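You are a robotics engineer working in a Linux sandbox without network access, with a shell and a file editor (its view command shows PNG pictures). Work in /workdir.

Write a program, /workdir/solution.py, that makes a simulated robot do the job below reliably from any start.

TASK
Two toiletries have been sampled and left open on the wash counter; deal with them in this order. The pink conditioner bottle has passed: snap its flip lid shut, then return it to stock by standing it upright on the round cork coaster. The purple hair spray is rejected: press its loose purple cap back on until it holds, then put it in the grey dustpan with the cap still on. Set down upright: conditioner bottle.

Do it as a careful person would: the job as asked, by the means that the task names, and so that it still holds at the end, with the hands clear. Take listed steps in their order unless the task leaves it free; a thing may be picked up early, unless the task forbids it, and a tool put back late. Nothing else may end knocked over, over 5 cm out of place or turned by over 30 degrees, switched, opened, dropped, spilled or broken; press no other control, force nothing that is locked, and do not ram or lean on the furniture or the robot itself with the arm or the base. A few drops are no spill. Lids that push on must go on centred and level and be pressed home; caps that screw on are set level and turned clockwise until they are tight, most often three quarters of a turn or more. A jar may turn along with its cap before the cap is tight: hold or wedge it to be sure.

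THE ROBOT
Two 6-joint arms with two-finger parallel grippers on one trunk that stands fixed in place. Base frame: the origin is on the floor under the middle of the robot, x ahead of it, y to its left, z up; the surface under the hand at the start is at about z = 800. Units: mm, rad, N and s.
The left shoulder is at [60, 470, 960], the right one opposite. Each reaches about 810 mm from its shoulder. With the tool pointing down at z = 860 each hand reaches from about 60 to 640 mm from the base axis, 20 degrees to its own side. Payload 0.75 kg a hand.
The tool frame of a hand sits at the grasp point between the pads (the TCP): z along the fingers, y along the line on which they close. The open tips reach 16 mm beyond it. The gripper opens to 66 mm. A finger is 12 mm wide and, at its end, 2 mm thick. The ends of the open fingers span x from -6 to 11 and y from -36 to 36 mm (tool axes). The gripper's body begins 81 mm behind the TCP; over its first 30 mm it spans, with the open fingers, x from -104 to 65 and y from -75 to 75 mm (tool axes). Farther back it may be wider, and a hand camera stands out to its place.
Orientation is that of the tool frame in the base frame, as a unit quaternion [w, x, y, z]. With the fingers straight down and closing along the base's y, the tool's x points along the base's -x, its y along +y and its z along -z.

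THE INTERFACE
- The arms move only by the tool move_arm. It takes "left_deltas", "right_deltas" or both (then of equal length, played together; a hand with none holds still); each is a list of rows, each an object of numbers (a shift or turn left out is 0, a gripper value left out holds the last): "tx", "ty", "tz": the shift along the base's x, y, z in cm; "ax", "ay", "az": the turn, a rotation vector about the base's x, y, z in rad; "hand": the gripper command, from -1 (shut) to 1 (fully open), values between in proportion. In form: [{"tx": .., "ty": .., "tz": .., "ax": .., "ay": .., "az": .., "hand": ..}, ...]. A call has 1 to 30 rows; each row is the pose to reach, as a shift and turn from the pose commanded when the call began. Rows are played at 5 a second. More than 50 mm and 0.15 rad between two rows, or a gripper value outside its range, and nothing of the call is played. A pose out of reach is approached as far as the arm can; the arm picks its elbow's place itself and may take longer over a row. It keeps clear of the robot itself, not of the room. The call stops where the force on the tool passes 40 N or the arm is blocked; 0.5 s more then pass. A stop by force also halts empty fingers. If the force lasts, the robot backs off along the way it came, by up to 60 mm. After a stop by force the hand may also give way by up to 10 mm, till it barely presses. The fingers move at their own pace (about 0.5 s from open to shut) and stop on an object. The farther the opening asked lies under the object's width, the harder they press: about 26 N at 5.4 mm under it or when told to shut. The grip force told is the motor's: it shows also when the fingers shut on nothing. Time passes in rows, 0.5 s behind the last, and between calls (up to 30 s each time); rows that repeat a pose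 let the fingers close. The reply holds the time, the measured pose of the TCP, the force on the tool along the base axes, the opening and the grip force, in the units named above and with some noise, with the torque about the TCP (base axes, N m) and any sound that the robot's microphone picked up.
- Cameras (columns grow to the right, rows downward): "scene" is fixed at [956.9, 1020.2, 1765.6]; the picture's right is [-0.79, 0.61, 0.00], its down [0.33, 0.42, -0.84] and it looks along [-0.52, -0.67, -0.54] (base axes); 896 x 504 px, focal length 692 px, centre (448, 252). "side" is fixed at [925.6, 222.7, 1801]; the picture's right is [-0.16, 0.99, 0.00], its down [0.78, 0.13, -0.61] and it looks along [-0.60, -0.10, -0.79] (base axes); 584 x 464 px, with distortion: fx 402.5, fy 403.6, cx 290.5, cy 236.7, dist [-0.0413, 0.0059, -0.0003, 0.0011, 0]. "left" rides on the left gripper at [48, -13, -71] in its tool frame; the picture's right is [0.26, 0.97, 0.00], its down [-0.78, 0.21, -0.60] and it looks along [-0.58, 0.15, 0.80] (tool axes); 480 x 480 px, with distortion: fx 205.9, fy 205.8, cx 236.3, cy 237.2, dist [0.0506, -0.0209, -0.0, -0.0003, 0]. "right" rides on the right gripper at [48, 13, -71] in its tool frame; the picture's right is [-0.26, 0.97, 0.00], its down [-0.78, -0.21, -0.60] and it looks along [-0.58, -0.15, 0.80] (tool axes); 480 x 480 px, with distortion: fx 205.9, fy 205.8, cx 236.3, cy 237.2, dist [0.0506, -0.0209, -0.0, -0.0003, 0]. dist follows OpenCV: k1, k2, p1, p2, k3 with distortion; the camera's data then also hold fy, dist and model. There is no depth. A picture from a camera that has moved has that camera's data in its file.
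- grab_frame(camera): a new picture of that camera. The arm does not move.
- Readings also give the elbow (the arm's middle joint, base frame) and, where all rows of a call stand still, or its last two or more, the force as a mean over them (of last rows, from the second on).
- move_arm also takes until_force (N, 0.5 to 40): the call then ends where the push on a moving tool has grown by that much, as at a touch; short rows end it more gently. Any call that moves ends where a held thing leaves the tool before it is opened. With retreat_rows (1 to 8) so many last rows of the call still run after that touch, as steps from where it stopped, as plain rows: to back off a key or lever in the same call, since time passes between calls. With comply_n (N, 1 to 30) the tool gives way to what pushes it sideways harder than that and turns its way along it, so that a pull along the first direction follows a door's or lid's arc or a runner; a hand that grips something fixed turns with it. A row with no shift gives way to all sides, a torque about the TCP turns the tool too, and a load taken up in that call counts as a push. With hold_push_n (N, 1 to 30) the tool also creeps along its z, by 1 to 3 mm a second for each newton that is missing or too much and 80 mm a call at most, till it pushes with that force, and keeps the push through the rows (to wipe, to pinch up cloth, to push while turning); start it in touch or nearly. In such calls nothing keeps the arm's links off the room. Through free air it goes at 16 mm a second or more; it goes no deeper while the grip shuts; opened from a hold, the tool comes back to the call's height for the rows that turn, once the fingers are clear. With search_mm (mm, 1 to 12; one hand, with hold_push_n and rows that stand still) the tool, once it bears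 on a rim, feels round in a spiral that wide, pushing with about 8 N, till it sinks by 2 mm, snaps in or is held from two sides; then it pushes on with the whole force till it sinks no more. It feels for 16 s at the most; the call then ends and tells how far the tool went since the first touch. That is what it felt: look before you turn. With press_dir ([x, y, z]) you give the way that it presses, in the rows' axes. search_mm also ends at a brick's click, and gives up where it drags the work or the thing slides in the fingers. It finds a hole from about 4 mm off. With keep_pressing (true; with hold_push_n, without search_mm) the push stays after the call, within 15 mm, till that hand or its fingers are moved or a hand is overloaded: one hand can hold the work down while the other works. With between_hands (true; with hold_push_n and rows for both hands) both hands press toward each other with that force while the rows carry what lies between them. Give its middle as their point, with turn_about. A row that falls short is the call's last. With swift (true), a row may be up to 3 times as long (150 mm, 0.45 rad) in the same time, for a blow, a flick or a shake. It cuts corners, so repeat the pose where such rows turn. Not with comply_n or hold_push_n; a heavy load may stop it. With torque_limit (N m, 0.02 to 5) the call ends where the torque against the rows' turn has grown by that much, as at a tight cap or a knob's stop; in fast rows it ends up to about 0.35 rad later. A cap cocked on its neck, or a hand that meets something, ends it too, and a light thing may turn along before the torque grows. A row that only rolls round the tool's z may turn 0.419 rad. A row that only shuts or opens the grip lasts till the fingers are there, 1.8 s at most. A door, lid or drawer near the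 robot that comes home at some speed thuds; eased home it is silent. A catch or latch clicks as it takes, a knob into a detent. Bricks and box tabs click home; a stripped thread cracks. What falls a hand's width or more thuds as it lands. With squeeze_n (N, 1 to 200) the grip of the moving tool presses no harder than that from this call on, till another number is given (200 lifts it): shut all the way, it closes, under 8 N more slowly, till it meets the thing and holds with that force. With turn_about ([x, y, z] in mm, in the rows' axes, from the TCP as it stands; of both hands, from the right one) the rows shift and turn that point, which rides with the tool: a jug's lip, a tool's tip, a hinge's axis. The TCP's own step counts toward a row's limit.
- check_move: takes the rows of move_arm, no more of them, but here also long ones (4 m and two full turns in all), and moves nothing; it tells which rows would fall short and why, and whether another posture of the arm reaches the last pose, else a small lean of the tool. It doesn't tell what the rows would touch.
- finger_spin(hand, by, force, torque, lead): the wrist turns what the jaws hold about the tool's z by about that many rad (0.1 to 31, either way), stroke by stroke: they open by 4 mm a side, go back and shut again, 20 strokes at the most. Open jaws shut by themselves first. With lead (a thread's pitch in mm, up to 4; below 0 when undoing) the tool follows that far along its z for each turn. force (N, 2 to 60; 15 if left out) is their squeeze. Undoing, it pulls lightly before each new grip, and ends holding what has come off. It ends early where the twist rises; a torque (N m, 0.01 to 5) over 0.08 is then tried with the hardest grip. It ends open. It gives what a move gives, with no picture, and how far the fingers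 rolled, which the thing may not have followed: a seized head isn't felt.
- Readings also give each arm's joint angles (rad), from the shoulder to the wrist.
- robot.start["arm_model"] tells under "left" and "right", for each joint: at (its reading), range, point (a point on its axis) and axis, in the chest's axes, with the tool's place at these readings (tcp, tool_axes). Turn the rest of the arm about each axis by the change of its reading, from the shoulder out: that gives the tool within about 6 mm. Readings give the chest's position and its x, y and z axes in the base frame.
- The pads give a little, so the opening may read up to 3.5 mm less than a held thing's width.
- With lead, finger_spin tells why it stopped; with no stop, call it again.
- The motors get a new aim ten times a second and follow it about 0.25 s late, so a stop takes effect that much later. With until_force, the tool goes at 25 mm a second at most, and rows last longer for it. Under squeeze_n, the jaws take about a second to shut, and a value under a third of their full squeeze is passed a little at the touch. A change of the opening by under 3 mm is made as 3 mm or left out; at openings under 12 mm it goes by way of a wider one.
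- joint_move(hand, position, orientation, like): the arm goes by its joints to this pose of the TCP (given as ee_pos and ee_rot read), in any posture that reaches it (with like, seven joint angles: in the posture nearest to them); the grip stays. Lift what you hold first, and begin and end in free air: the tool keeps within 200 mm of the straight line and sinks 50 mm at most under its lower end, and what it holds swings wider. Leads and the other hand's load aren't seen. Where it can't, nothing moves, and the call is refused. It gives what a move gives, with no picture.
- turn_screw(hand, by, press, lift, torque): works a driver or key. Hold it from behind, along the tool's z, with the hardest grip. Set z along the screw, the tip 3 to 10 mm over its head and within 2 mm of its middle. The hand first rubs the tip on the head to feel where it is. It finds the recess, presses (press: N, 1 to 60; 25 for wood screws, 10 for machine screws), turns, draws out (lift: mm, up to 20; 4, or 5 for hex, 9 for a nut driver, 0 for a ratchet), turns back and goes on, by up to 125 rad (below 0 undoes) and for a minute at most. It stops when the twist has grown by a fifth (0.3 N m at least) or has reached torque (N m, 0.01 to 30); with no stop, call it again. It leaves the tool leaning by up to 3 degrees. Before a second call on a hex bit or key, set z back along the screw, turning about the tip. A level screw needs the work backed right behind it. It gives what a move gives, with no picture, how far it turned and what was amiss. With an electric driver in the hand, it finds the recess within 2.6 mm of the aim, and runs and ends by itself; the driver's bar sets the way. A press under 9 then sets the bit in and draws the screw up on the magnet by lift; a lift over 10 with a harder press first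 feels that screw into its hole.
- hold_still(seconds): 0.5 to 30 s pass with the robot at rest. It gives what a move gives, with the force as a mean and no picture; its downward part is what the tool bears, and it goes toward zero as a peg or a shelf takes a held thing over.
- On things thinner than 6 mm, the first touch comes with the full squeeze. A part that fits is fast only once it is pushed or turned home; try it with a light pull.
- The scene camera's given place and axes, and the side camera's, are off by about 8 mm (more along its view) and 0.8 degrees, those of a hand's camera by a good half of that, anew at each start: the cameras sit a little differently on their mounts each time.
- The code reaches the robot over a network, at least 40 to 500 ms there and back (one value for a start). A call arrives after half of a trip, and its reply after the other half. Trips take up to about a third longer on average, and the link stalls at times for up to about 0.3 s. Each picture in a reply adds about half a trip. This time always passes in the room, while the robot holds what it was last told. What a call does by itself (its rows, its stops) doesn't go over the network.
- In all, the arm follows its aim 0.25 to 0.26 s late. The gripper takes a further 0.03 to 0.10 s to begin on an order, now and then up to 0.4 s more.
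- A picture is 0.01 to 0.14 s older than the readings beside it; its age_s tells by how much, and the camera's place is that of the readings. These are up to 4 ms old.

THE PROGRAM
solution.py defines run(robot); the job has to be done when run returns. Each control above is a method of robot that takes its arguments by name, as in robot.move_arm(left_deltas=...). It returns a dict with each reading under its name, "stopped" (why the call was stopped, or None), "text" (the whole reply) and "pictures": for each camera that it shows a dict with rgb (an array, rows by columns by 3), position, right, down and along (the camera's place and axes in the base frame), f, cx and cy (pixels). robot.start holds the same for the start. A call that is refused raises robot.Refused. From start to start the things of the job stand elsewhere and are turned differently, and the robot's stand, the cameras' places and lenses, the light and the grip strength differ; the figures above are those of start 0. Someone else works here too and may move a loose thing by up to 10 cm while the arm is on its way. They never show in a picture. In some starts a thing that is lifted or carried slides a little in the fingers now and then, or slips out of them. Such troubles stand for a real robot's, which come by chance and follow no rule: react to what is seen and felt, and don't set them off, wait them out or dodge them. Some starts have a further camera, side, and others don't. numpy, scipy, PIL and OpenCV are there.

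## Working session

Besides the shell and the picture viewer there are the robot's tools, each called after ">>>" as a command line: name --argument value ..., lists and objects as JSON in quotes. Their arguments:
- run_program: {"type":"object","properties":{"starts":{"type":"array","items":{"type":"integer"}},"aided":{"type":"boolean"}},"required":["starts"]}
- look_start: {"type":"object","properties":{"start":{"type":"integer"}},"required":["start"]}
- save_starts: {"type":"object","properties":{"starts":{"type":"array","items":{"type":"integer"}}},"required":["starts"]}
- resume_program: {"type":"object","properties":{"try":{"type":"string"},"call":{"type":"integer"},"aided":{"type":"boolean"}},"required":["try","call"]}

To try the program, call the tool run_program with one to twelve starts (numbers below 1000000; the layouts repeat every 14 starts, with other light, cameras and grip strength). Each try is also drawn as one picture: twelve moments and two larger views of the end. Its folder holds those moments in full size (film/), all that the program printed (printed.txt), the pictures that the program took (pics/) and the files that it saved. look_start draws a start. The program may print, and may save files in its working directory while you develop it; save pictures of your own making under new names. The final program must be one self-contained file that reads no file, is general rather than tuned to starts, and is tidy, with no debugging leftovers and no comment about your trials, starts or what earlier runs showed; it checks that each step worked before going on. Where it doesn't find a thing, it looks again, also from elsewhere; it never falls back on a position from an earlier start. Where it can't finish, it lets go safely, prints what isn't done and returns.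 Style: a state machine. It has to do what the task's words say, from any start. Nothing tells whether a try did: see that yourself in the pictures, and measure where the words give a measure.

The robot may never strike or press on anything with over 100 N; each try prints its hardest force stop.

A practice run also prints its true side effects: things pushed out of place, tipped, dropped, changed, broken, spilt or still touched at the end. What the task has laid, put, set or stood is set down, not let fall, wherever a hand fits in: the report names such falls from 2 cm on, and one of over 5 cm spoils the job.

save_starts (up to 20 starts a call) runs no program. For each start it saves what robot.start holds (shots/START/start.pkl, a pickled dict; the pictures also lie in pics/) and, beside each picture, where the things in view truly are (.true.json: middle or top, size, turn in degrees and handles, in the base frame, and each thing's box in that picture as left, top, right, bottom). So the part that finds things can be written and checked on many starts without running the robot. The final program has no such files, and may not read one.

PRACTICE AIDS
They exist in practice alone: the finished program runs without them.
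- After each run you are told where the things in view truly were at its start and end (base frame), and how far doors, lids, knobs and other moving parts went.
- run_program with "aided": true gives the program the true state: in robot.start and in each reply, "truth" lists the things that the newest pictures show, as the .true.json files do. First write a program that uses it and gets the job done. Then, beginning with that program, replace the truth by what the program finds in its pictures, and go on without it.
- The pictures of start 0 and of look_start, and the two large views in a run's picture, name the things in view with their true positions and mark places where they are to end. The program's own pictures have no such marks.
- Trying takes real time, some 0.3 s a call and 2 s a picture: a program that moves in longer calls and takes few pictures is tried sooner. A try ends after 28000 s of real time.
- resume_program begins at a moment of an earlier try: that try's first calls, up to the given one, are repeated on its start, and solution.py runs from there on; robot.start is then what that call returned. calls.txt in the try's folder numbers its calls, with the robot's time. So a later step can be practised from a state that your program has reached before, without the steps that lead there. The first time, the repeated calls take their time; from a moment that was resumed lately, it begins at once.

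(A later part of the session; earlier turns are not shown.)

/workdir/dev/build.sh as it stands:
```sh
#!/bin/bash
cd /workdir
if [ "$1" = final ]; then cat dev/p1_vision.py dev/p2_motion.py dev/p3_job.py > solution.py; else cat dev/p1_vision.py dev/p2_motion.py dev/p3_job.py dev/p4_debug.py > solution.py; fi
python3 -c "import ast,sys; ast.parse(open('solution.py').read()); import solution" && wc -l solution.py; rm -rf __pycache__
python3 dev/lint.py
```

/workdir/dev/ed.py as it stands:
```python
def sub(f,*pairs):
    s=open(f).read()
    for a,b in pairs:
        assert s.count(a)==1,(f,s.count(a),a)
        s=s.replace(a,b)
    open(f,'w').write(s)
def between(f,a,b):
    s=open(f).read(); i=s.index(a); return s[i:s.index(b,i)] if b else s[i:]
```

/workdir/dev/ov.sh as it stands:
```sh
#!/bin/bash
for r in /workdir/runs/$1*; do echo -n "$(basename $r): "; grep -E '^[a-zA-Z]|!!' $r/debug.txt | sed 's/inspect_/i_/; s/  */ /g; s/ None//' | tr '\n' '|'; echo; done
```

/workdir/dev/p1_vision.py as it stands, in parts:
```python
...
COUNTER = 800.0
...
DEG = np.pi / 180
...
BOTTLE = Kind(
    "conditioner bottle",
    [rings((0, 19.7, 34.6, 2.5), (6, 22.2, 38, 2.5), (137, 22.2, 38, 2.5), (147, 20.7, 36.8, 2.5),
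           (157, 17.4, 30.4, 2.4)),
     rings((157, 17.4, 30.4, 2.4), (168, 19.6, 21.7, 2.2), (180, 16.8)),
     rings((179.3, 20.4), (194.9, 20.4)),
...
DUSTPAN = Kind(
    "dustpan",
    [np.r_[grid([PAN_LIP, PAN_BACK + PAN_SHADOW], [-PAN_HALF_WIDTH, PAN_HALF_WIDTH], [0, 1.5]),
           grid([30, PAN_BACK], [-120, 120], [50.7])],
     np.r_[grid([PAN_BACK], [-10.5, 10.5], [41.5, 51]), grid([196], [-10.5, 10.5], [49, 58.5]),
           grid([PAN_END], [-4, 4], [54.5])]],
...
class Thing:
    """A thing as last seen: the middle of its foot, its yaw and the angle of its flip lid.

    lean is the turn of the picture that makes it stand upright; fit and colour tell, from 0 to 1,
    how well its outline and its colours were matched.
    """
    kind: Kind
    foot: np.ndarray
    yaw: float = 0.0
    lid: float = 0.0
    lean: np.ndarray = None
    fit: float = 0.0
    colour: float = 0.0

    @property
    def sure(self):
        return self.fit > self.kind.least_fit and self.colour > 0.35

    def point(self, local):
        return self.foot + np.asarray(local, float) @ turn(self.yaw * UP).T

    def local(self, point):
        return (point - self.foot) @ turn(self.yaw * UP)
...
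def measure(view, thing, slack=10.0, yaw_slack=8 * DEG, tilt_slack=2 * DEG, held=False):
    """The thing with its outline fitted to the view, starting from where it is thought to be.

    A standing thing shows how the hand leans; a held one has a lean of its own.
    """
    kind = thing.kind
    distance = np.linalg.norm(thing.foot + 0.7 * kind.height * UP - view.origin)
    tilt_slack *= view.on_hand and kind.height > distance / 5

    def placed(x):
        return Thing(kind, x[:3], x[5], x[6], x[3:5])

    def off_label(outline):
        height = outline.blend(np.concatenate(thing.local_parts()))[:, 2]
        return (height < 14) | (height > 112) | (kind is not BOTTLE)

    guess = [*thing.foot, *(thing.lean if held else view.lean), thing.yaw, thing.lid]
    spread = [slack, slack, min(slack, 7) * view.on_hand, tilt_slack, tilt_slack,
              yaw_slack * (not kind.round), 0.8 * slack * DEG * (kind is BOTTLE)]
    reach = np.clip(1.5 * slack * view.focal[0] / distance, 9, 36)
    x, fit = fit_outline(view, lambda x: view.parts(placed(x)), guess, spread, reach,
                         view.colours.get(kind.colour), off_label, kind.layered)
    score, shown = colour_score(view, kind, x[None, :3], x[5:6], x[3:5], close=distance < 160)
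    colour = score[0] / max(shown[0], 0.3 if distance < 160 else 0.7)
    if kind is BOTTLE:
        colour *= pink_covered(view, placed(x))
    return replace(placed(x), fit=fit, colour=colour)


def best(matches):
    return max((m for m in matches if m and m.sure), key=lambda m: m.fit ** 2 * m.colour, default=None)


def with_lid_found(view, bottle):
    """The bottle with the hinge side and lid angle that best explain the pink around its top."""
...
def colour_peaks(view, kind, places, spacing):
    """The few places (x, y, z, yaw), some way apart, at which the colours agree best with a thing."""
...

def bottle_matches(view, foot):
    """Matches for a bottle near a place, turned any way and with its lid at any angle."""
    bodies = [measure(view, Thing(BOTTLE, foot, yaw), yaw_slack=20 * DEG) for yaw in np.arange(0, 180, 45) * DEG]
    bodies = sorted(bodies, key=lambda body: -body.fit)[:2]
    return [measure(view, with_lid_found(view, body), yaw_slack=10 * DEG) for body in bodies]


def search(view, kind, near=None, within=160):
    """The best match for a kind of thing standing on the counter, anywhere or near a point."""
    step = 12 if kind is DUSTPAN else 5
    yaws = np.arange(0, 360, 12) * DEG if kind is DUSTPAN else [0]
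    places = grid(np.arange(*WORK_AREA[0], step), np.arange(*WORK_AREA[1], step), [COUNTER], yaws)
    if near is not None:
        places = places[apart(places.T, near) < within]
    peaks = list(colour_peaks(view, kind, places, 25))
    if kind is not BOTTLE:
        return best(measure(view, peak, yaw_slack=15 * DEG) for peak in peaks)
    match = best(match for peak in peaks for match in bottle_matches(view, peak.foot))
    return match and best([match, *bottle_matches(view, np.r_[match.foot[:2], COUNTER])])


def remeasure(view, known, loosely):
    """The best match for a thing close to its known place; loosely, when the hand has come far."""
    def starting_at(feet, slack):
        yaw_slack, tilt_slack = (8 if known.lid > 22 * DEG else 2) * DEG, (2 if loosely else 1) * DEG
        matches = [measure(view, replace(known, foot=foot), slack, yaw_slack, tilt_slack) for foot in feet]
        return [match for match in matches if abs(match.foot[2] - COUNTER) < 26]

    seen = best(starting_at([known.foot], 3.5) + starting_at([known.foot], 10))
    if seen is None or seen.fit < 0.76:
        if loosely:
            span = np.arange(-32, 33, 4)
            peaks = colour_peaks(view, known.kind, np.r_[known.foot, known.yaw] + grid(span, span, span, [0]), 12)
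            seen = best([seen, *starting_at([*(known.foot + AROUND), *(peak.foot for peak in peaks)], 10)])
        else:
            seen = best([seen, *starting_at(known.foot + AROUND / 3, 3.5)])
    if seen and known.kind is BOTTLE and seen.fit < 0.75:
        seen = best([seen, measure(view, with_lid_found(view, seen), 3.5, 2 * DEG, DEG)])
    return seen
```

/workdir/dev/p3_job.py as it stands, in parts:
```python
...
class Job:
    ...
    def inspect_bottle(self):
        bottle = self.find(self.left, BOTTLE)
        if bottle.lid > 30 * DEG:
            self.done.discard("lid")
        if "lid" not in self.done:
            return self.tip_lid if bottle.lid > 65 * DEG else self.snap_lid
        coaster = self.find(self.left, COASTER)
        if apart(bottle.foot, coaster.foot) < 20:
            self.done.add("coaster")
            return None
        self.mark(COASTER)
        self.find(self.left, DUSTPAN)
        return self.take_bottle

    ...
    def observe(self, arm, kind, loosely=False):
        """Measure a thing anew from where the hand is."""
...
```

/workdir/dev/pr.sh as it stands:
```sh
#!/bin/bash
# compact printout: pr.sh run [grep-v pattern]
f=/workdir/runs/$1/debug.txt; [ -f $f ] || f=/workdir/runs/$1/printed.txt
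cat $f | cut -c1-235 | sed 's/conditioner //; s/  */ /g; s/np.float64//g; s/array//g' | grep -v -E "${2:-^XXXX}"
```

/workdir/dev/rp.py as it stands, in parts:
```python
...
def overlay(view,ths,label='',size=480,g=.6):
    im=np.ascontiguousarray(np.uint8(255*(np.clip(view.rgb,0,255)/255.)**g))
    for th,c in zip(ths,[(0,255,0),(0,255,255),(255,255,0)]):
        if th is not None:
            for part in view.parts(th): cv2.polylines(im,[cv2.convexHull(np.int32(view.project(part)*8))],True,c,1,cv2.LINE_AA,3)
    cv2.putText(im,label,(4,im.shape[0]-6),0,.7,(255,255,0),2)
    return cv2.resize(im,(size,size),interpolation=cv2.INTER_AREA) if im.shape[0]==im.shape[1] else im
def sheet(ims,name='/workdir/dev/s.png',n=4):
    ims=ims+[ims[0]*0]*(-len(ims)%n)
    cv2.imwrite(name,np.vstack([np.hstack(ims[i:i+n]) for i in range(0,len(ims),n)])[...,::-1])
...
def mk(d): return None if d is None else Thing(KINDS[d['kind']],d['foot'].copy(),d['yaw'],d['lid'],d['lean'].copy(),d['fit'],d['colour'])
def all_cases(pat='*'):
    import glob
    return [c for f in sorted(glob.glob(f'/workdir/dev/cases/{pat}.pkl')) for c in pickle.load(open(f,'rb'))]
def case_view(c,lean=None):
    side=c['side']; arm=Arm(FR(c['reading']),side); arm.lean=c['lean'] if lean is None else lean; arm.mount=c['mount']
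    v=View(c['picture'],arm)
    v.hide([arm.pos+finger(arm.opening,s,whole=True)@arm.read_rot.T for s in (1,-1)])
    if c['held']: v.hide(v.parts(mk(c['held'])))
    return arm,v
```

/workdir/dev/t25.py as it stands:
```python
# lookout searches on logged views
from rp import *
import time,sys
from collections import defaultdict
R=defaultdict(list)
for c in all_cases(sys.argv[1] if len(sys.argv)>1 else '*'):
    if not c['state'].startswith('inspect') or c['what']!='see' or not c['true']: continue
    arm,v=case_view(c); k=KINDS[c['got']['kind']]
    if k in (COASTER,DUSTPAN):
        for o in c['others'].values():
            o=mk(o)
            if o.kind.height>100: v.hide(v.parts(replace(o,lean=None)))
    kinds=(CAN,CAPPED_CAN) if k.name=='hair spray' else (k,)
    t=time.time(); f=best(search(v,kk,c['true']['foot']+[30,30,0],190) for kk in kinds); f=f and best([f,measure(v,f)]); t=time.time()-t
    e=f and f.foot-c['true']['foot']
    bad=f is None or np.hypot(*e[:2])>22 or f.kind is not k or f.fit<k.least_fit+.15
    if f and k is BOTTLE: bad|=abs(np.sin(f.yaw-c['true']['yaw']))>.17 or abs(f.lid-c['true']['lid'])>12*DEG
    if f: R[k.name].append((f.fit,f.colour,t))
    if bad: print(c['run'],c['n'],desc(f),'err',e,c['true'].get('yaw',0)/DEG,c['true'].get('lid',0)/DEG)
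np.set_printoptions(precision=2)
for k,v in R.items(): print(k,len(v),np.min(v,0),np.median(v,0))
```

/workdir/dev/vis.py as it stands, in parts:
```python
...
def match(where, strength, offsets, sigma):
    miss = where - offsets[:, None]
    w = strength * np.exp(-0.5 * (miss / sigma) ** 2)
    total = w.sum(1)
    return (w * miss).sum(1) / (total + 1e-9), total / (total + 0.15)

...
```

```bash
cd /workdir/dev; python3 - <<'E'
from ed import *
sub('p1_vision.py',
(between('p1_vision.py','    peaks = list(colour_peaks(view, kind, places, 25))','def remeasure('),'''    match = best(match for peak in colour_peaks(view, kind, places, 25) for match in matches_at(view, peak))
    return match and best([match, *matches_at(view, replace(match, foot=np.r_[match.foot[:2], COUNTER]))])


'''),
(between('p1_vision.py','def bottle_matches(','def search('),'''def matches_at(view, guess):
    """Matches for a thing near a guess; a bottle may be turned any way and have its lid at any angle."""
    if guess.kind is BOTTLE:
        bodies = [measure(view, Thing(BOTTLE, guess.foot, yaw), yaw_slack=20 * DEG)
                  for yaw in np.arange(0, 180, 45) * DEG]
        bodies = sorted(bodies, key=lambda body: -body.fit)[:2]
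        return [measure(view, with_lid_found(view, body), yaw_slack=10 * DEG) for body in bodies]
    if guess.kind is DUSTPAN:
        return [measure(view, replace(guess, yaw=guess.yaw + spin), 15) for spin in (-5 * DEG, 0, 5 * DEG)]
    return [measure(view, guess)]


'''),
('''    lid: float = 0.0
    lean: np.ndarray = None
    fit: float = 0.0
    colour: float = 0.0
''','''    lid: float = 0.0
    lean: np.ndarray = None
    fit: float = 0.0
    colour: float = 0.0
    latched: bool = False
'''),
('''        return Thing(kind, x[:3], x[5], x[6], x[3:5])
''','''        return replace(thing, foot=x[:3], lean=x[3:5], yaw=x[5], lid=x[6])
'''),
("0.8 * slack * DEG * (kind is BOTTLE)]","0.8 * slack * DEG * (kind is BOTTLE and not thing.latched)]"),
("    if seen and known.kind is BOTTLE and seen.fit < 0.75:","    if seen and known.kind is BOTTLE and not known.latched and seen.fit < 0.75:"),
('''    how well its outline and its colours were matched.
''','''    how well its outline and its colours were matched. A latched lid is known to be shut.
'''))
sub('p3_job.py',
('''        if "lid" not in self.done:
            return self.tip_lid if bottle.lid > 65 * DEG else self.snap_lid
''','''        if "lid" not in self.done:
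            return self.tip_lid if bottle.lid > 65 * DEG else self.snap_lid
        self.things[BOTTLE.name] = replace(bottle, lid=0.0, latched=True)
        bottle = self.observe(self.left, BOTTLE, loosely=True)
'''))
E
sed -i "s/c\['true'\]\['foot'\]+\[30,30,0\]/c['true']['foot']+[30,30,0]/" t25.py
./build.sh; python3 t25.py '*' | cut -c1-200 | grep -v 'lid 1[0-9]'; cd ..; time python3 dev/t1.py DUSTPAN,BOTTLE,COASTER,CAP,CAN 0 60 | cut -c1-400
```

```text
1386 solution.py
unused globals set()
015_start0 165 hair spr [424.9 -36.8 806.4] yaw 0 lid 0.0 lean [3.3 0.4] fit 0.83 col 0.66 err [13.9 20.2  2.4] 0.0 0.0
016_start6 43 dustpan [353.1  14.  798.7] yaw 88 lid 0.0 lean [2.5 1.6] fit 0.70 col 0.87 err [-16.9 -16.   -1.3] 0.0 0.0
016_start6 78 conditio [281.1 194.4 809.6] yaw -3 lid -1.5 lean [1.8 1. ] fit 0.74 col 0.94 err [-12.9 -19.6   4.1] -1.0 -0.0
016_start6 79 coaster [287.6 199.7 800.4] yaw 0 lid 0.0 lean [2.1 1.2] fit 0.86 col 0.93 err [-12.4 -20.3   0.4] 0.0 0.0
017_start11 45 dustpan [429.9   2.8 788.8] yaw 92 lid 0.0 lean [ 1.2 -4.9] fit 0.71 col 0.58 err [  9.9  22.8 -11.2] 0.0 0.0
017_start8 121 dustpan [354.5 -52.7 805.1] yaw 92 lid 0.0 lean [-2.   0.1] fit 0.70 col 1.00 err [-15.5  17.3   5.1] 0.0 0.0
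017_start8 163 hair spr [329.2 -33.5 799.8] yaw 0 lid 0.0 lean [-2.4 -0.7] fit 0.82 col 0.61 err [-7.8 22.5 -4.2] 0.0 0.0
conditioner bottle 56 [0.71 0.75 0.37] [0.78 0.9  0.41]
coaster 39 [0.79 0.53 0.02] [0.84 1.   0.02]
dustpan 69 [0.66 0.58 0.14] [0.74 0.98 0.16]
hair spray 44 [0.76 0.51 0.08] [0.82 0.84 0.1 ]
purple cap 19 [0.86 0.98 0.02] [0.86 1.   0.02]
dustpan ok 170 wrong 0 none [(23, 'side'), (28, 'scene'), (43, 'scene'), (48, 'side')] 6 time 0.545041987631056
  ok err/q/score pct [ 1.13  3.77 15.08 32.95 44.16  0.52  0.58  0.7   0.8   0.83  0.41  0.65  0.93  1.    1.    0.25  0.4   0.67  0.76  0.81]
  wrong []
conditioner bottle ok 118 wrong 2 none [] 60 time 0.32520517375734115
  ok err/q/score pct [ 0.72  3.   13.33 30.72 39.88  0.62  0.67  0.76  0.81  0.81  0.6   0.75  0.93  0.99  1.    0.39  0.52  0.7   0.78  0.81]
  wrong [(5, 'side', 8, 0.71, 0.78), (1, 'side', 2, 0.69, 0.79)]
coaster ok 171 wrong 0 none [(18, 'side'), (33, 'scene'), (41, 'side')] 6 time 0.07268997960620456
  ok err/q/score pct [ 0.37  3.61 14.8  35.22 52.89  0.49  0.64  0.84  0.86  0.86  0.4   0.64  1.    1.    1.    0.19  0.46  0.83  0.86  0.86]
  wrong []
purple cap ok 173 wrong 0 none [(2, 'side'), (10, 'side'), (48, 'side')] 4 time 0.04971986479229397
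  ok err/q/score pct [ 1.39  3.62 18.04 34.76 47.66  0.63  0.84  0.86  0.87  0.87  0.36  0.65  0.9   1.    1.    0.23  0.55  0.78  0.86  0.87]
  wrong []
hair spray ok 163 wrong 6 none [(3, 'side'), (4, 'side'), (26, 'side'), (27, 'side'), (44, 'side')] 6 time 0.14337112771140204
  ok err/q/score pct [ 1.02  4.91 17.64 38.74 53.96  0.6   0.73  0.82  0.85  0.86  0.35  0.5   0.81  0.92  0.99  0.27  0.38  0.65  0.77  0.83]
  wrong [(19, 'right', 456, 0.65, 0.56), (47, 'right', 336, 0.58, 0.59), (28, 'right', 332, 0.59, 0.56), (53, 'right', 373, 0.65, 0.51), (2, 'side', 244, 0.65, 0.41), (19, 'scene', 237, 0.58, 0.35)]
real	3m27.579s
user	3m16.817s
sys	0m18.243s
```

>>> run_program --starts '[100,101,102,103,104,105,106,107]' --aided true

```text
start 100: the program ran to its end; ended at 175 s after 166 calls; force stops 0; side effects: none; picture: runs/018_start100/film.png
truly, at the start (base frame, mm): conditioner bottle flip lid middle [565.0, 270.0, 1012.0], turned to 120.0 degrees (shut 0.0, open 150.0); conditioner bottle middle [530.0, 270.0, 897.0], turned -90.0 degrees; coaster middle [350.0, 320.0, 803.0], turned -90.0 degrees; hair spray can middle [442.0, -159.0, 877.0], turned 61.0 degrees; dustpan top [420.0, 130.0, 805.0], turned -90.0 degrees
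truly, at the end (base frame, mm): conditioner bottle flip lid middle [355.0, 318.0, 1006.0], turned to -0.0 degrees (shut 0.0, open 150.0); conditioner bottle middle [355.0, 318.0, 903.0], turned -91.0 degrees; coaster middle [351.0, 320.0, 803.0], turned -90.0 degrees; hair spray can middle [421.0, 129.0, 881.0], turned 78.0 degrees; dustpan top [420.0, 130.0, 805.0], turned -90.0 degrees
truly, parts that move: conditioner bottle flip lid turns from 0 (shut) to 150 (open) degrees: 120 at the start, -0 to 123.3 on the way, -0 at the end; top left vanity drawer slides from 0 (shut) to 465 (open) mm: 0 at the start, 0 to 0 on the way, 0 at the end; second left vanity drawer slides from 0 (shut) to 465 (open) mm: 0 at the start, 0 to 0 on the way, 0 at the end
All done.
calls 166 clock 175.3 real 447

start 101: the program ran to its end; ended at 176 s after 170 calls; force stops 0; side effects: none; picture: runs/018_start101/film.png
truly, at the start (base frame, mm): conditioner bottle flip lid middle [515.0, 70.0, 1012.0], turned to 120.0 degrees (shut 0.0, open 150.0); conditioner bottle middle [480.0, 70.0, 897.0], turned -90.0 degrees; coaster middle [300.0, 120.0, 803.0], turned -90.0 degrees; hair spray can middle [417.0, -340.0, 877.0], turned 152.0 degrees; dustpan top [370.0, -70.0, 805.0], turned -90.0 degrees; lid middle [290.0, -280.0, 821.0], turned -90.0 degrees; dustpan middle [370.0, -32.0, 832.0], turned -90.0 degrees
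truly, at the end (base frame, mm): conditioner bottle flip lid middle [289.0, 118.0, 1006.0], turned to -0.0 degrees (shut 0.0, open 150.0); conditioner bottle middle [289.0, 118.0, 903.0], turned -90.0 degrees; coaster middle [300.0, 120.0, 803.0], turned -90.0 degrees; hair spray can middle [354.0, -72.0, 881.0], turned -168.0 degrees; dustpan top [370.0, -70.0, 805.0], turned -90.0 degrees; lid middle [354.0, -72.0, 948.0], turned -60.0 degrees; dustpan middle [370.0, -32.0, 832.0], turned -90.0 degrees
truly, parts that move: conditioner bottle flip lid turns from 0 (shut) to 150 (open) degrees: 120 at the start, -0 to 120 on the way, -0 at the end; top left vanity drawer slides from 0 (shut) to 465 (open) mm: 0 at the start, 0 to 0 on the way, 0 at the end; second left vanity drawer slides from 0 (shut) to 465 (open) mm: 0 at the start, 0 to 0 on the way, 0 at the end; pop-up plug slides from 0 (shut) to 11 (open) mm: -0 at the start, -0 to -0 on the way, -0 at the end
All done.
calls 170 clock 175.8 real 457

start 102: the program ran to its end; ended at 180 s after 161 calls; force stops 0; side effects: none; picture: runs/018_start102/film.png
truly, at the start (base frame, mm): conditioner bottle flip lid middle [565.0, 120.0, 1012.0], turned to 120.0 degrees (shut 0.0, open 150.0); conditioner bottle middle [530.0, 120.0, 897.0], turned -90.0 degrees; coaster middle [350.0, 170.0, 803.0], turned -90.0 degrees; hair spray can middle [418.0, -204.0, 877.0], turned -2.0 degrees; dustpan top [420.0, -20.0, 805.0], turned -90.0 degrees; lid middle [340.0, -230.0, 821.0], turned -90.0 degrees; dustpan middle [420.0, 18.0, 832.0], turned -90.0 degrees
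truly, at the end (base frame, mm): conditioner bottle flip lid middle [350.0, 173.0, 1006.0], turned to -0.0 degrees (shut 0.0, open 150.0); conditioner bottle middle [350.0, 173.0, 903.0], turned -87.0 degrees; coaster middle [350.0, 169.0, 803.0], turned -90.0 degrees; hair spray can middle [425.0, -26.0, 881.0], turned 24.0 degrees; dustpan top [420.0, -20.0, 805.0], turned -90.0 degrees; lid middle [425.0, -26.0, 948.0], turned -77.0 degrees; dustpan middle [420.0, 18.0, 832.0], turned -90.0 degrees
truly, parts that move: conditioner bottle flip lid turns from 0 (shut) to 150 (open) degrees: 120 at the start, -0 to 120.8 on the way, -0 at the end; top left vanity drawer slides from 0 (shut) to 465 (open) mm: 0 at the start, 0 to 0 on the way, 0 at the end; second left vanity drawer slides from 0 (shut) to 465 (open) mm: 0 at the start, 0 to 0 on the way, 0 at the end
All done.
calls 161 clock 179.6 real 432

start 103: the program ran to its end; ended at 211 s after 164 calls; force stops 0; side effects: none; picture: runs/018_start103/film.png
truly, at the start (base frame, mm): conditioner bottle flip lid middle [565.0, 70.0, 1012.0], turned to 120.0 degrees (shut 0.0, open 150.0); conditioner bottle middle [530.0, 70.0, 897.0], turned -90.0 degrees; coaster middle [350.0, 120.0, 803.0], turned -90.0 degrees; hair spray can middle [422.0, -358.0, 877.0], turned -20.0 degrees; dustpan top [420.0, -70.0, 805.0], turned -90.0 degrees; lid middle [340.0, -280.0, 821.0], turned -90.0 degrees; dustpan middle [420.0, -32.0, 832.0], turned -90.0 degrees
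truly, at the end (base frame, mm): conditioner bottle flip lid middle [349.0, 121.0, 1006.0], turned to -0.0 degrees (shut 0.0, open 150.0); conditioner bottle middle [349.0, 121.0, 903.0], turned -87.0 degrees; coaster middle [351.0, 119.0, 803.0], turned -90.0 degrees; hair spray can middle [418.0, -68.0, 881.0], turned 20.0 degrees; dustpan top [420.0, -70.0, 805.0], turned -90.0 degrees; lid middle [418.0, -67.0, 948.0], turned -46.0 degrees; dustpan middle [420.0, -32.0, 832.0], turned -90.0 degrees
truly, parts that move: conditioner bottle flip lid turns from 0 (shut) to 150 (open) degrees: 120 at the start, -0 to 121.3 on the way, -0 at the end; top left vanity drawer slides from 0 (shut) to 465 (open) mm: 0 at the start, 0 to 0 on the way, 0 at the end; second left vanity drawer slides from 0 (shut) to 465 (open) mm: 0 at the start, 0 to 0 on the way, 0 at the end
All done.
calls 164 clock 210.6 real 490

start 104: the program ran to its end; ended at 170 s after 166 calls; force stops 0; side effects: none; picture: runs/018_start104/film.png
truly, at the start (base frame, mm): conditioner bottle flip lid middle [515.0, 170.0, 1012.0], turned to 120.0 degrees (shut 0.0, open 150.0); conditioner bottle middle [480.0, 170.0, 897.0], turned -90.0 degrees; coaster middle [300.0, 220.0, 803.0], turned -90.0 degrees; hair spray can middle [410.0, -209.0, 877.0], turned 57.0 degrees; dustpan top [370.0, 30.0, 805.0], turned -90.0 degrees; lid middle [290.0, -180.0, 821.0], turned -90.0 degrees; dustpan middle [370.0, 68.0, 832.0], turned -90.0 degrees; hairbrush middle [576.0, 313.0, 820.0], turned -42.0 degrees
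truly, at the end (base frame, mm): conditioner bottle flip lid middle [298.0, 212.0, 1006.0], turned to -0.0 degrees (shut 0.0, open 150.0); conditioner bottle middle [298.0, 212.0, 903.0], turned -90.0 degrees; coaster middle [301.0, 219.0, 803.0], turned -90.0 degrees; hair spray can middle [345.0, 30.0, 881.0], turned 89.0 degrees; dustpan top [370.0, 30.0, 805.0], turned -90.0 degrees; lid middle [345.0, 30.0, 948.0], turned -66.0 degrees; dustpan middle [370.0, 68.0, 832.0], turned -90.0 degrees; hairbrush middle [576.0, 313.0, 820.0], turned -42.0 degrees
truly, parts that move: conditioner bottle flip lid turns from 0 (shut) to 150 (open) degrees: 120 at the start, -0 to 121 on the way, -0 at the end; top left vanity drawer slides from 0 (shut) to 465 (open) mm: 0 at the start, 0 to 0 on the way, 0 at the end; pop-up plug slides from 0 (shut) to 11 (open) mm: -0 at the start, -0 to -0 on the way, -0 at the end; second left vanity drawer slides from 0 (shut) to 465 (open) mm: 0 at the start, 0 to 0 on the way, 0 at the end
All done.
calls 166 clock 170.3 real 447

start 105: the program ran to its end; ended at 254 s after 202 calls; force stops 0; side effects: none; picture: runs/018_start105/film.png
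truly, at the start (base frame, mm): conditioner bottle flip lid middle [515.0, 120.0, 1012.0], turned to 120.0 degrees (shut 0.0, open 150.0); conditioner bottle middle [480.0, 120.0, 897.0], turned -90.0 degrees; coaster middle [300.0, 170.0, 803.0], turned -90.0 degrees; hair spray can middle [369.0, -343.0, 877.0], turned -137.0 degrees; dustpan top [370.0, -20.0, 805.0], turned -90.0 degrees; lid middle [290.0, -230.0, 821.0], turned -90.0 degrees; dustpan middle [370.0, 18.0, 832.0], turned -90.0 degrees
truly, at the end (base frame, mm): conditioner bottle flip lid middle [301.0, 167.0, 1006.0], turned to -0.0 degrees (shut 0.0, open 150.0); conditioner bottle middle [301.0, 167.0, 903.0], turned -90.0 degrees; coaster middle [301.0, 170.0, 803.0], turned -90.0 degrees; hair spray can middle [393.0, -12.0, 881.0], turned -95.0 degrees; dustpan top [370.0, -20.0, 805.0], turned -90.0 degrees; lid middle [393.0, -11.0, 948.0], turned -51.0 degrees; dustpan middle [370.0, 18.0, 832.0], turned -90.0 degrees
truly, parts that move: conditioner bottle flip lid turns from 0 (shut) to 150 (open) degrees: 120 at the start, -0 to 120 on the way, -0 at the end; top left vanity drawer slides from 0 (shut) to 465 (open) mm: 0 at the start, 0 to 0 on the way, 0 at the end; second left vanity drawer slides from 0 (shut) to 465 (open) mm: 0 at the start, 0 to 0 on the way, 0 at the end
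setback: the load has slid in the fingers
All done.
calls 202 clock 253.9 real 631

start 106: the program ran to its end; ended at 181 s after 168 calls; force stops 0; side effects: none; picture: runs/018_start106/film.png
truly, at the start (base frame, mm): conditioner bottle flip lid middle [515.0, 70.0, 1012.0], turned to 120.0 degrees (shut 0.0, open 150.0); conditioner bottle middle [480.0, 70.0, 897.0], turned -90.0 degrees; coaster middle [300.0, 120.0, 803.0], turned -90.0 degrees; hair spray can middle [414.0, -394.0, 877.0], turned 173.0 degrees; dustpan top [370.0, -70.0, 805.0], turned -90.0 degrees; lid middle [290.0, -280.0, 821.0], turned -90.0 degrees; dustpan middle [370.0, -32.0, 832.0], turned -90.0 degrees
truly, at the end (base frame, mm): conditioner bottle flip lid middle [301.0, 120.0, 1006.0], turned to -0.0 degrees (shut 0.0, open 150.0); conditioner bottle middle [302.0, 120.0, 903.0], turned -89.0 degrees; coaster middle [300.0, 119.0, 803.0], turned -90.0 degrees; hair spray can middle [334.0, -47.0, 881.0], turned -155.0 degrees; dustpan top [370.0, -70.0, 805.0], turned -90.0 degrees; lid middle [334.0, -46.0, 948.0], turned -111.0 degrees; dustpan middle [370.0, -32.0, 832.0], turned -90.0 degrees
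truly, parts that move: conditioner bottle flip lid turns from 0 (shut) to 150 (open) degrees: 120 at the start, -0 to 121.2 on the way, -0 at the end; top left vanity drawer slides from 0 (shut) to 465 (open) mm: 0 at the start, 0 to 0 on the way, 0 at the end; pop-up plug slides from 0 (shut) to 11 (open) mm: -0 at the start, -0 to -0 on the way, -0 at the end; second left vanity drawer slides from 0 (shut) to 465 (open) mm: 0 at the start, 0 to 0 on the way, 0 at the end
All done.
calls 168 clock 181.1 real 484

start 107: the program ran to its end; ended at 253 s after 162 calls; force stops 0; side effects: none; picture: runs/018_start107/film.png
truly, at the start (base frame, mm): conditioner bottle flip lid middle [565.0, 120.0, 1012.0], turned to 120.0 degrees (shut 0.0, open 150.0); conditioner bottle middle [530.0, 120.0, 897.0], turned -90.0 degrees; coaster middle [350.0, 170.0, 803.0], turned -90.0 degrees; hair spray can middle [479.0, -303.0, 877.0], turned 177.0 degrees; dustpan top [420.0, -20.0, 805.0], turned -90.0 degrees; lid middle [340.0, -230.0, 821.0], turned -90.0 degrees; dustpan middle [420.0, 18.0, 832.0], turned -90.0 degrees
truly, at the end (base frame, mm): conditioner bottle flip lid middle [342.0, 170.0, 1006.0], turned to -0.0 degrees (shut 0.0, open 150.0); conditioner bottle middle [342.0, 170.0, 903.0], turned -91.0 degrees; coaster middle [351.0, 169.0, 803.0], turned -90.0 degrees; hair spray can middle [413.0, -1.0, 881.0], turned -142.0 degrees; dustpan top [420.0, -20.0, 805.0], turned -90.0 degrees; lid middle [413.0, -1.0, 948.0], turned -58.0 degrees; dustpan middle [420.0, 18.0, 832.0], turned -90.0 degrees
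truly, parts that move: conditioner bottle flip lid turns from 0 (shut) to 150 (open) degrees: 120 at the start, -0 to 120 on the way, -0 at the end; top left vanity drawer slides from 0 (shut) to 465 (open) mm: 0 at the start, 0 to 0 on the way, 0 at the end; second left vanity drawer slides from 0 (shut) to 465 (open) mm: 0 at the start, 0 to 0 on the way, 0 at the end; pop-up plug slides from 0 (shut) to 11 (open) mm: -0 at the start, -0 to -0 on the way, -0 at the end
All done.
calls 162 clock 253.0 real 575
```

```bash
cd /workdir; dev/ov.sh 018 | cut -c1-420; dev/pr.sh 018_start105 marks | cut -c1-210 | grep -B8 -A12 -E 'setback' | head -40; echo; for s in 100 101 102 103 104 105 106 107; do dev/pr.sh 018_start$s | grep held | sed -E 's/.* d \[([^]]*)\].*/\1/' | awk '{d=sqrt($1*$1+$2*$2+$3*$3); if(d>m)m=d} END{printf "%.1f ",m}'; done
```

```text
018_start100: i_bottle|tip_lid|snap_lid| !! 31 click|i_bottle|take_bottle|stand_bottle|i_bottle|i_spray|take_cap|fit_cap|press_cap| !! 122 snap|i_spray|take_can|bin_can|i_spray|All done.|calls 166 clock 175.3 real 447|
018_start101: i_bottle|tip_lid|snap_lid| !! 31 click|i_bottle|take_bottle|stand_bottle|i_bottle|i_spray|take_cap|fit_cap|press_cap| !! 124 snap|i_spray|take_can|bin_can|i_spray|All done.|calls 170 clock 175.8 real 457|
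018_start102: i_bottle|tip_lid|snap_lid| !! 23 click|i_bottle|take_bottle|stand_bottle|i_bottle|i_spray|take_cap|fit_cap|press_cap| !! 120 snap|i_spray|take_can|bin_can|i_spray|All done.|calls 161 clock 179.6 real 432|
018_start103: i_bottle|tip_lid|snap_lid| !! 31 click|i_bottle|take_bottle|stand_bottle|i_bottle|i_spray|take_cap|fit_cap|press_cap| !! 120 snap|i_spray|take_can|bin_can|i_spray|All done.|calls 164 clock 210.6 real 490|
018_start104: i_bottle|tip_lid|snap_lid| !! 31 click|i_bottle|take_bottle|stand_bottle|i_bottle|i_spray|take_cap|fit_cap|press_cap| !! 119 snap|i_spray|take_can|bin_can|i_spray|All done.|calls 166 clock 170.3 real 447|
018_start105: i_bottle|tip_lid|snap_lid| !! 23 click|i_bottle|take_bottle|stand_bottle|i_bottle|i_spray|take_cap|fit_cap|press_cap| !! 117 snap|i_spray|take_can|bin_can|setback: the load has slid in the fingers|i_spray|take_can|bin_can|i_spray|All done.|calls 202 clock 253.9 real 631|
018_start106: i_bottle|tip_lid|snap_lid| !! 25 click|i_bottle|take_bottle|stand_bottle|i_bottle|i_spray|take_cap|fit_cap|press_cap| !! 118 snap|i_spray|take_can|bin_can|i_spray|All done.|calls 168 clock 181.1 real 484|
018_start107: i_bottle|tip_lid|snap_lid| !! 27 click|i_bottle|take_bottle|stand_bottle|i_bottle|i_spray|take_cap|fit_cap|press_cap| !! 116 snap|i_spray|take_can|bin_can|i_spray|All done.|calls 162 clock 253.0 real 575|
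 136 grip (0,) {} 46.8
 137 r move [ 1.6 0. 21. ] to [ 360.4 -340.5 908.3] yaw 49 pitch 55 err [ 1.6 0. -1. ] [-0.4 -0.2 -0.4] F [0.3, 2.4, -10.7] op 46.8 t 176.0
 138 held hair spray+cap [ 360.3 -339.5 815.1] yaw -0 lid 0.0 lean [ 2.2 -1.4] fit 0.68 col 0.80 in hand [76.6 0.6 53. ] d [-1.7 -2.5 0.2] true [ 370. -344. 886.] err [-9.7 4.5 6.1] tilt 1
bin_can
 142 r move [ 6.3 111.2 0. ] to [ 366.7 -229.3 908.3] yaw 62 pitch 56 err [-2.3 1.8 0.1] [ 0.3 -0.1 0.5] F [-8.9, -6.0, 1.2] op 46.8 t 180.1
 143 held hair spray+cap [ 366.7 -228.1 815.2] yaw 12 lid 0.0 lean [ 1.6 -1.3] fit 0.66 col 0.75 in hand [76.3 0.4 53.4] d [-0.3 -0.1 0.3] true [ 376. -231. 886.] err [-9.3 2.9 6.2] tilt 0
 146 r move [ 13.2 108.5 -1.2] to [ 379.9 -120.8 907.1] yaw 73 pitch 55 err [ 2.4 1. -1. ] [-0.1 -0.2 -0.2] F [-9.7, -7.4, 3.4] op 46.8 t 183.9
 147 held hair spray+cap [ 380. -119.2 801.2] yaw 22 lid 0.0 lean [ 1.9 -1.3] fit 0.79 col 0.93 in hand [86.9 0. 60.5] d [10.6 -0.4 7.1] true [ 389. -122. 885.] err [-9. 2.8 -6.8] tilt 1
setback: the load has slid in the fingers
 150 r move [ 0. 1.7 18.8] to [ 379.9 -119.1 925.9] yaw 73 pitch 55 err [ 0. 1.7 -1.2] [-0.1 0.2 0.1] F [0.9, 0.5, -10.0] op 46.8 t 186.9
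 151 r move [ -16.1 -112.6 11.1] to [ 363.8 -231.7 937. ] yaw 63 pitch 55 err [-2.2 -1.8 -3.7] [-0.3 0.8 0.1] F [11.7, 7.4, -6.8] op 46.8 t 189.0
 152 r press [1.9 2.9 5.2] to [ 365.7 -228.8 942.2] yaw 62 pitch 56 err [-0.3 1.1 1.5] [ 0.2 -0.2 0.2] F [1.6, -0.4, -9.6] op 46.8 t 190.3
 153 r press [-0.5 -1.4 -6.1] to [ 365.2 -230.2 936.1] yaw 62 pitch 56 err [-0.8 -0.3 1.4] [ 0.2 -0.2 0.1] F [0.3, 0.5, 4.9] op 46.8 t 191.6
 154 r press [ 0.3 -0.4 -6.2] to [ 365.5 -230.6 929.9] yaw 62 pitch 56 err [-0.5 -0.7 1.2] [ 0.1 -0.3 -0. ] F [1.2, 1.0, 5.5] op 46.8 t 193.0
 155 r press [ 0.3 -0.7 -6.5] to [ 365.8 -231.3 923.4] yaw 62 pitch 56 err [-0.2 -1.4 0.7] [-0. -0.2 -0.2] F [0.6, 0.4, 3.9] op 46.8 t 194.3
 156 r press [-1.9 1.3 -6.7] to [ 363.9 -230. 916.7] yaw 62 pitch 56 err [-2.1 -0.1 0. ] [-0.2 -0.3 0.2] F [2.1, 0.9, 5.4] op 46.8 t 195.8
 157 r press [ 0.7 -1. -6.8] to [ 364.6 -231. 909.9] yaw 62 pitch 56 err [-1.4 -1.1 -0.8] [-0.1 -0. 0.1] F [-1.1, 1.6, 5.2] op 46.8 t 197.2
 158 r press [-0.5 1.4 -4.6] to [ 364.1 -229.6 905.3] yaw 62 pitch 56 err [-1.9 0.3 0.6] [ 0.2 -0.1 -0.1] F [1.6, 0.5, 6.0] op 46.8 t 198.5
 159 r press [ 2.5 -0.1 -4.6] to [ 366.6 -229.7 900.7] yaw 62 pitch 56 err [0.6 0.2 2. ] [ 0.1 -0.1 0.1] F [-9.9, -1.8, 5.1] op 46.8 t 199.8
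 160 r press [-0.4 0. -1.4] to [ 366.2 -229.7 899.3] yaw 62 pitch 57 err [0.2 0.2 6.6] [ 0.5 -0.6 0.2] F [-2.3, 1.9, 10.4] op 46.8 t 201.4
 161 r move [-0.3 -0.4 0.1] to [ 365.9 -230.1 899.4] yaw 62 pitch 57 err [-0.3 -0.4 0.1] [ 0.1 -0. 0.2] F [3.4, 5.2, 5.0] op 46.8 t 202.3

3.0 2.6 1.4 3.5 3.3 12.8 4.9 5.9 
```

View /workdir/runs/018_start106/film.png

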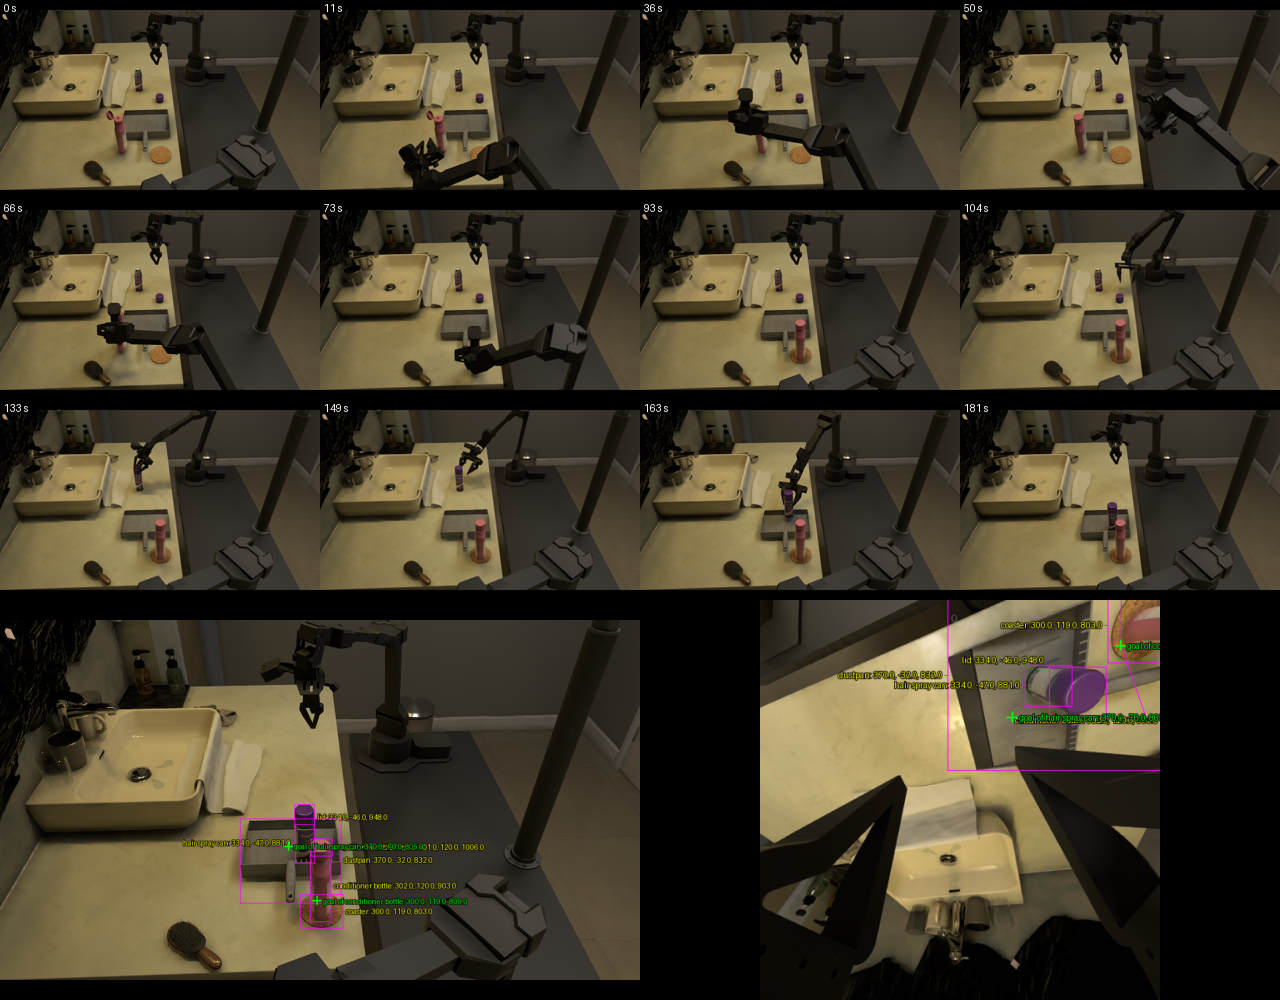

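```bash
cd /workdir; dev/pr.sh 018_start105 marks | sed -n '/^take_can/,/^bin_can/p' | head -14 | cut -c1-170;  dev/pr.sh 018_start106 | sed -n '/^press_cap/,$p' | grep -E 'see|held|marks' | sed -E 's/in hand.*true/true/; s/lid 0.0//' | cut -c1-170 | head -16; cd dev; python3 reg.py '018_*' > /dev/null; cat > t29.py <<'E'
from rp import *
ims=[]
for c in all_cases('018_start105'):
    if 126<c['n']<148 and c['got']['kind']=='hair spray+cap':
        arm,v=case_view(c); ims.append(overlay(v,[mk(c['got'])],str(c['n']),400))
sheet(ims[:8],n=4)
E
python3 t29.py
```

```text
take_can
 128 r move [ 23.2 -283.7 -135.5] to [ 309.9 -431.7 963.9] yaw 51 pitch 55 err [-3.8 -3.4 -0.8] [-0.1 0.4 0.5] F [0.1, 0.1, 5.9] op 66.0 t 164.9
 129 see hair spray+cap [ 359.2 -342.1 792.5] yaw 0 lid 0.0 lean [ 1.8 -2.3] fit 0.82 col 0.86 true [ 367. -345. 877.] err [-7.8 2.9 -7.5] tilt 0
 130 r move [-11.5 12.5 -8. ] to [ 298.4 -419.2 955.9] yaw 50 pitch 55 err [ 1.9 -1.4 -0.4] [-0. -0.3 -0.4] F [10.4, -9.1, -2.0] op 66.0 t 167.0
 131 see hair spray+cap [ 359.5 -342. 792. ] yaw 0 lid 0.0 lean [ 1.6 -2.2] fit 0.83 col 0.92 true [ 367. -345. 877.] err [-7.5 3. -8. ] tilt 0
 132 r move [ 32.3 42.5 -38.9] to [ 330.7 -376.7 917. ] yaw 50 pitch 55 err [-0.1 0. -1.6] [-0.1 0.2 -0.2] F [-11.1, -0.4, 1.4] op 66.0 t 169.5
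 133 see hair spray+cap [ 357.2 -341.5 792.4] yaw 0 lid 0.0 lean [ 1.1 -1.4] fit 0.82 col 0.97 true [ 367. -345. 877.] err [-9.8 3.5 -7.6] tilt 0
 134 r move [ 26.3 35.3 -29.4] to [ 357. -341.4 887.6] yaw 51 pitch 55 err [-0.2 0.1 0.2] [0.2 0.2 0.3] F [-10.2, -2.1, 3.6] op 66.0 t 171.7
 135 see hair spray+cap [ 356.2 -339.7 792.8] yaw 0 lid 0.0 lean [ 1.3 -1.7] fit 0.83 col 0.95 true [ 367. -345. 877.] err [-10.8 5.3 -7.2] tilt 0
 136 grip (0,) {} 46.8
 137 r move [ 1.6 0. 21. ] to [ 360.4 -340.5 908.3] yaw 49 pitch 55 err [ 1.6 0. -1. ] [-0.4 -0.2 -0.4] F [0.3, 2.4, -10.7] op 46.8 t 176.0
 138 held hair spray+cap [ 360.3 -339.5 815.1] yaw -0 lid 0.0 lean [ 2.2 -1.4] fit 0.68 col 0.80 in hand [76.6 0.6 53. ] d [-1.7 -2.5 0.2] true [ 370. -344. 886.] err [-9
bin_can
take_can
 123 see hair spray+cap [ 403.3 -383.7 796. ] yaw 0  lean [-2.1 3. ] fit 0.84 col 0.84 true [ 409. -396. 877.] err [-5.7 12.3 -4. ] tilt 0
 125 see dustpan [338.2 -55.5 792.5] yaw 92  lean [-2.1 3. ] fit 0.70 col 0.99 true [370. -70. 805.] err [-31.8 14.5 -7.5] tilt None
 130 see hair spray+cap [ 412.8 -414.2 797. ] yaw 0  lean [0.4 3.1] fit 0.82 col 0.75 true [ 409. -396. 877.] err [ 3.8 -18.2 -3. ] tilt 0
 132 see hair spray+cap [ 411.6 -413.5 800.3] yaw 0  lean [1.1 2.8] fit 0.81 col 0.91 true [ 409. -396. 877.] err [ 2.6 -17.5 0.3] tilt 0
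 134 see hair spray+cap [ 410.4 -412.1 798.7] yaw 0  lean [1. 2.1] fit 0.80 col 0.94 true [ 409. -396. 877.] err [ 1.4 -16.1 -1.3] tilt 0
 136 see hair spray+cap [ 408.8 -410.7 796.3] yaw 0  lean [1.8 0.8] fit 0.76 col 0.98 true [ 409. -396. 877.] err [ -0.2 -14.7 -3.7] tilt 0
 139 held hair spray+cap [ 411.5 -411.3 819.7] yaw -0  lean [0.5 0.7] fit 0.76 col 1.00 true [ 411. -397. 897.] err [ 0.5 -14.3 -0.3] tilt 1
 142 marks False {'scene': (([363.1, -46.5]), (0.75)), 'side': (([368.5, -85.2]), (0.68))}
 144 held hair spray+cap [ 390.8 -315.3 816.6] yaw 9  lean [1. 0.3] fit 0.77 col 0.94 true [ 389. -303. 895.] err [ 1.8 -12.3 -1.4] tilt 1
 146 marks False {'scene': (([363.1, -46.5]), (0.75)), 'side': (([368.5, -85.2]), (0.68))}
 148 held hair spray+cap [ 370.9 -220.1 816.3] yaw 17  lean [2.2 0.6] fit 0.77 col 0.97 true [ 368. -210. 896.] err [ 2.9 -10.1 -2.7] tilt 1
 150 marks False {'scene': (([363.1, -46.5]), (0.75)), 'side': (([368.5, -85.2]), (0.68))}
 152 held hair spray+cap [ 356.1 -136. 817.7] yaw 25  lean [0.5 1.2] fit 0.76 col 0.94 true [ 352. -128. 897.] err [ 4.1 -8. -2.3] tilt 1
 154 marks False {'scene': (([363.1, -46.5]), (0.75)), 'side': (([368.5, -85.2]), (0.68))}
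 156 held hair spray+cap [338.2 -55.2 816.2] yaw 32  lean [2.6 1.1] fit 0.80 col 0.96 true [333. -48. 894.] err [ 5.2 -7.2 -0.8] tilt 2
 158 marks False {'scene': (([363.1, -46.5]), (0.75)), 'side': (([368.5, -85.2]), (0.68))}
```

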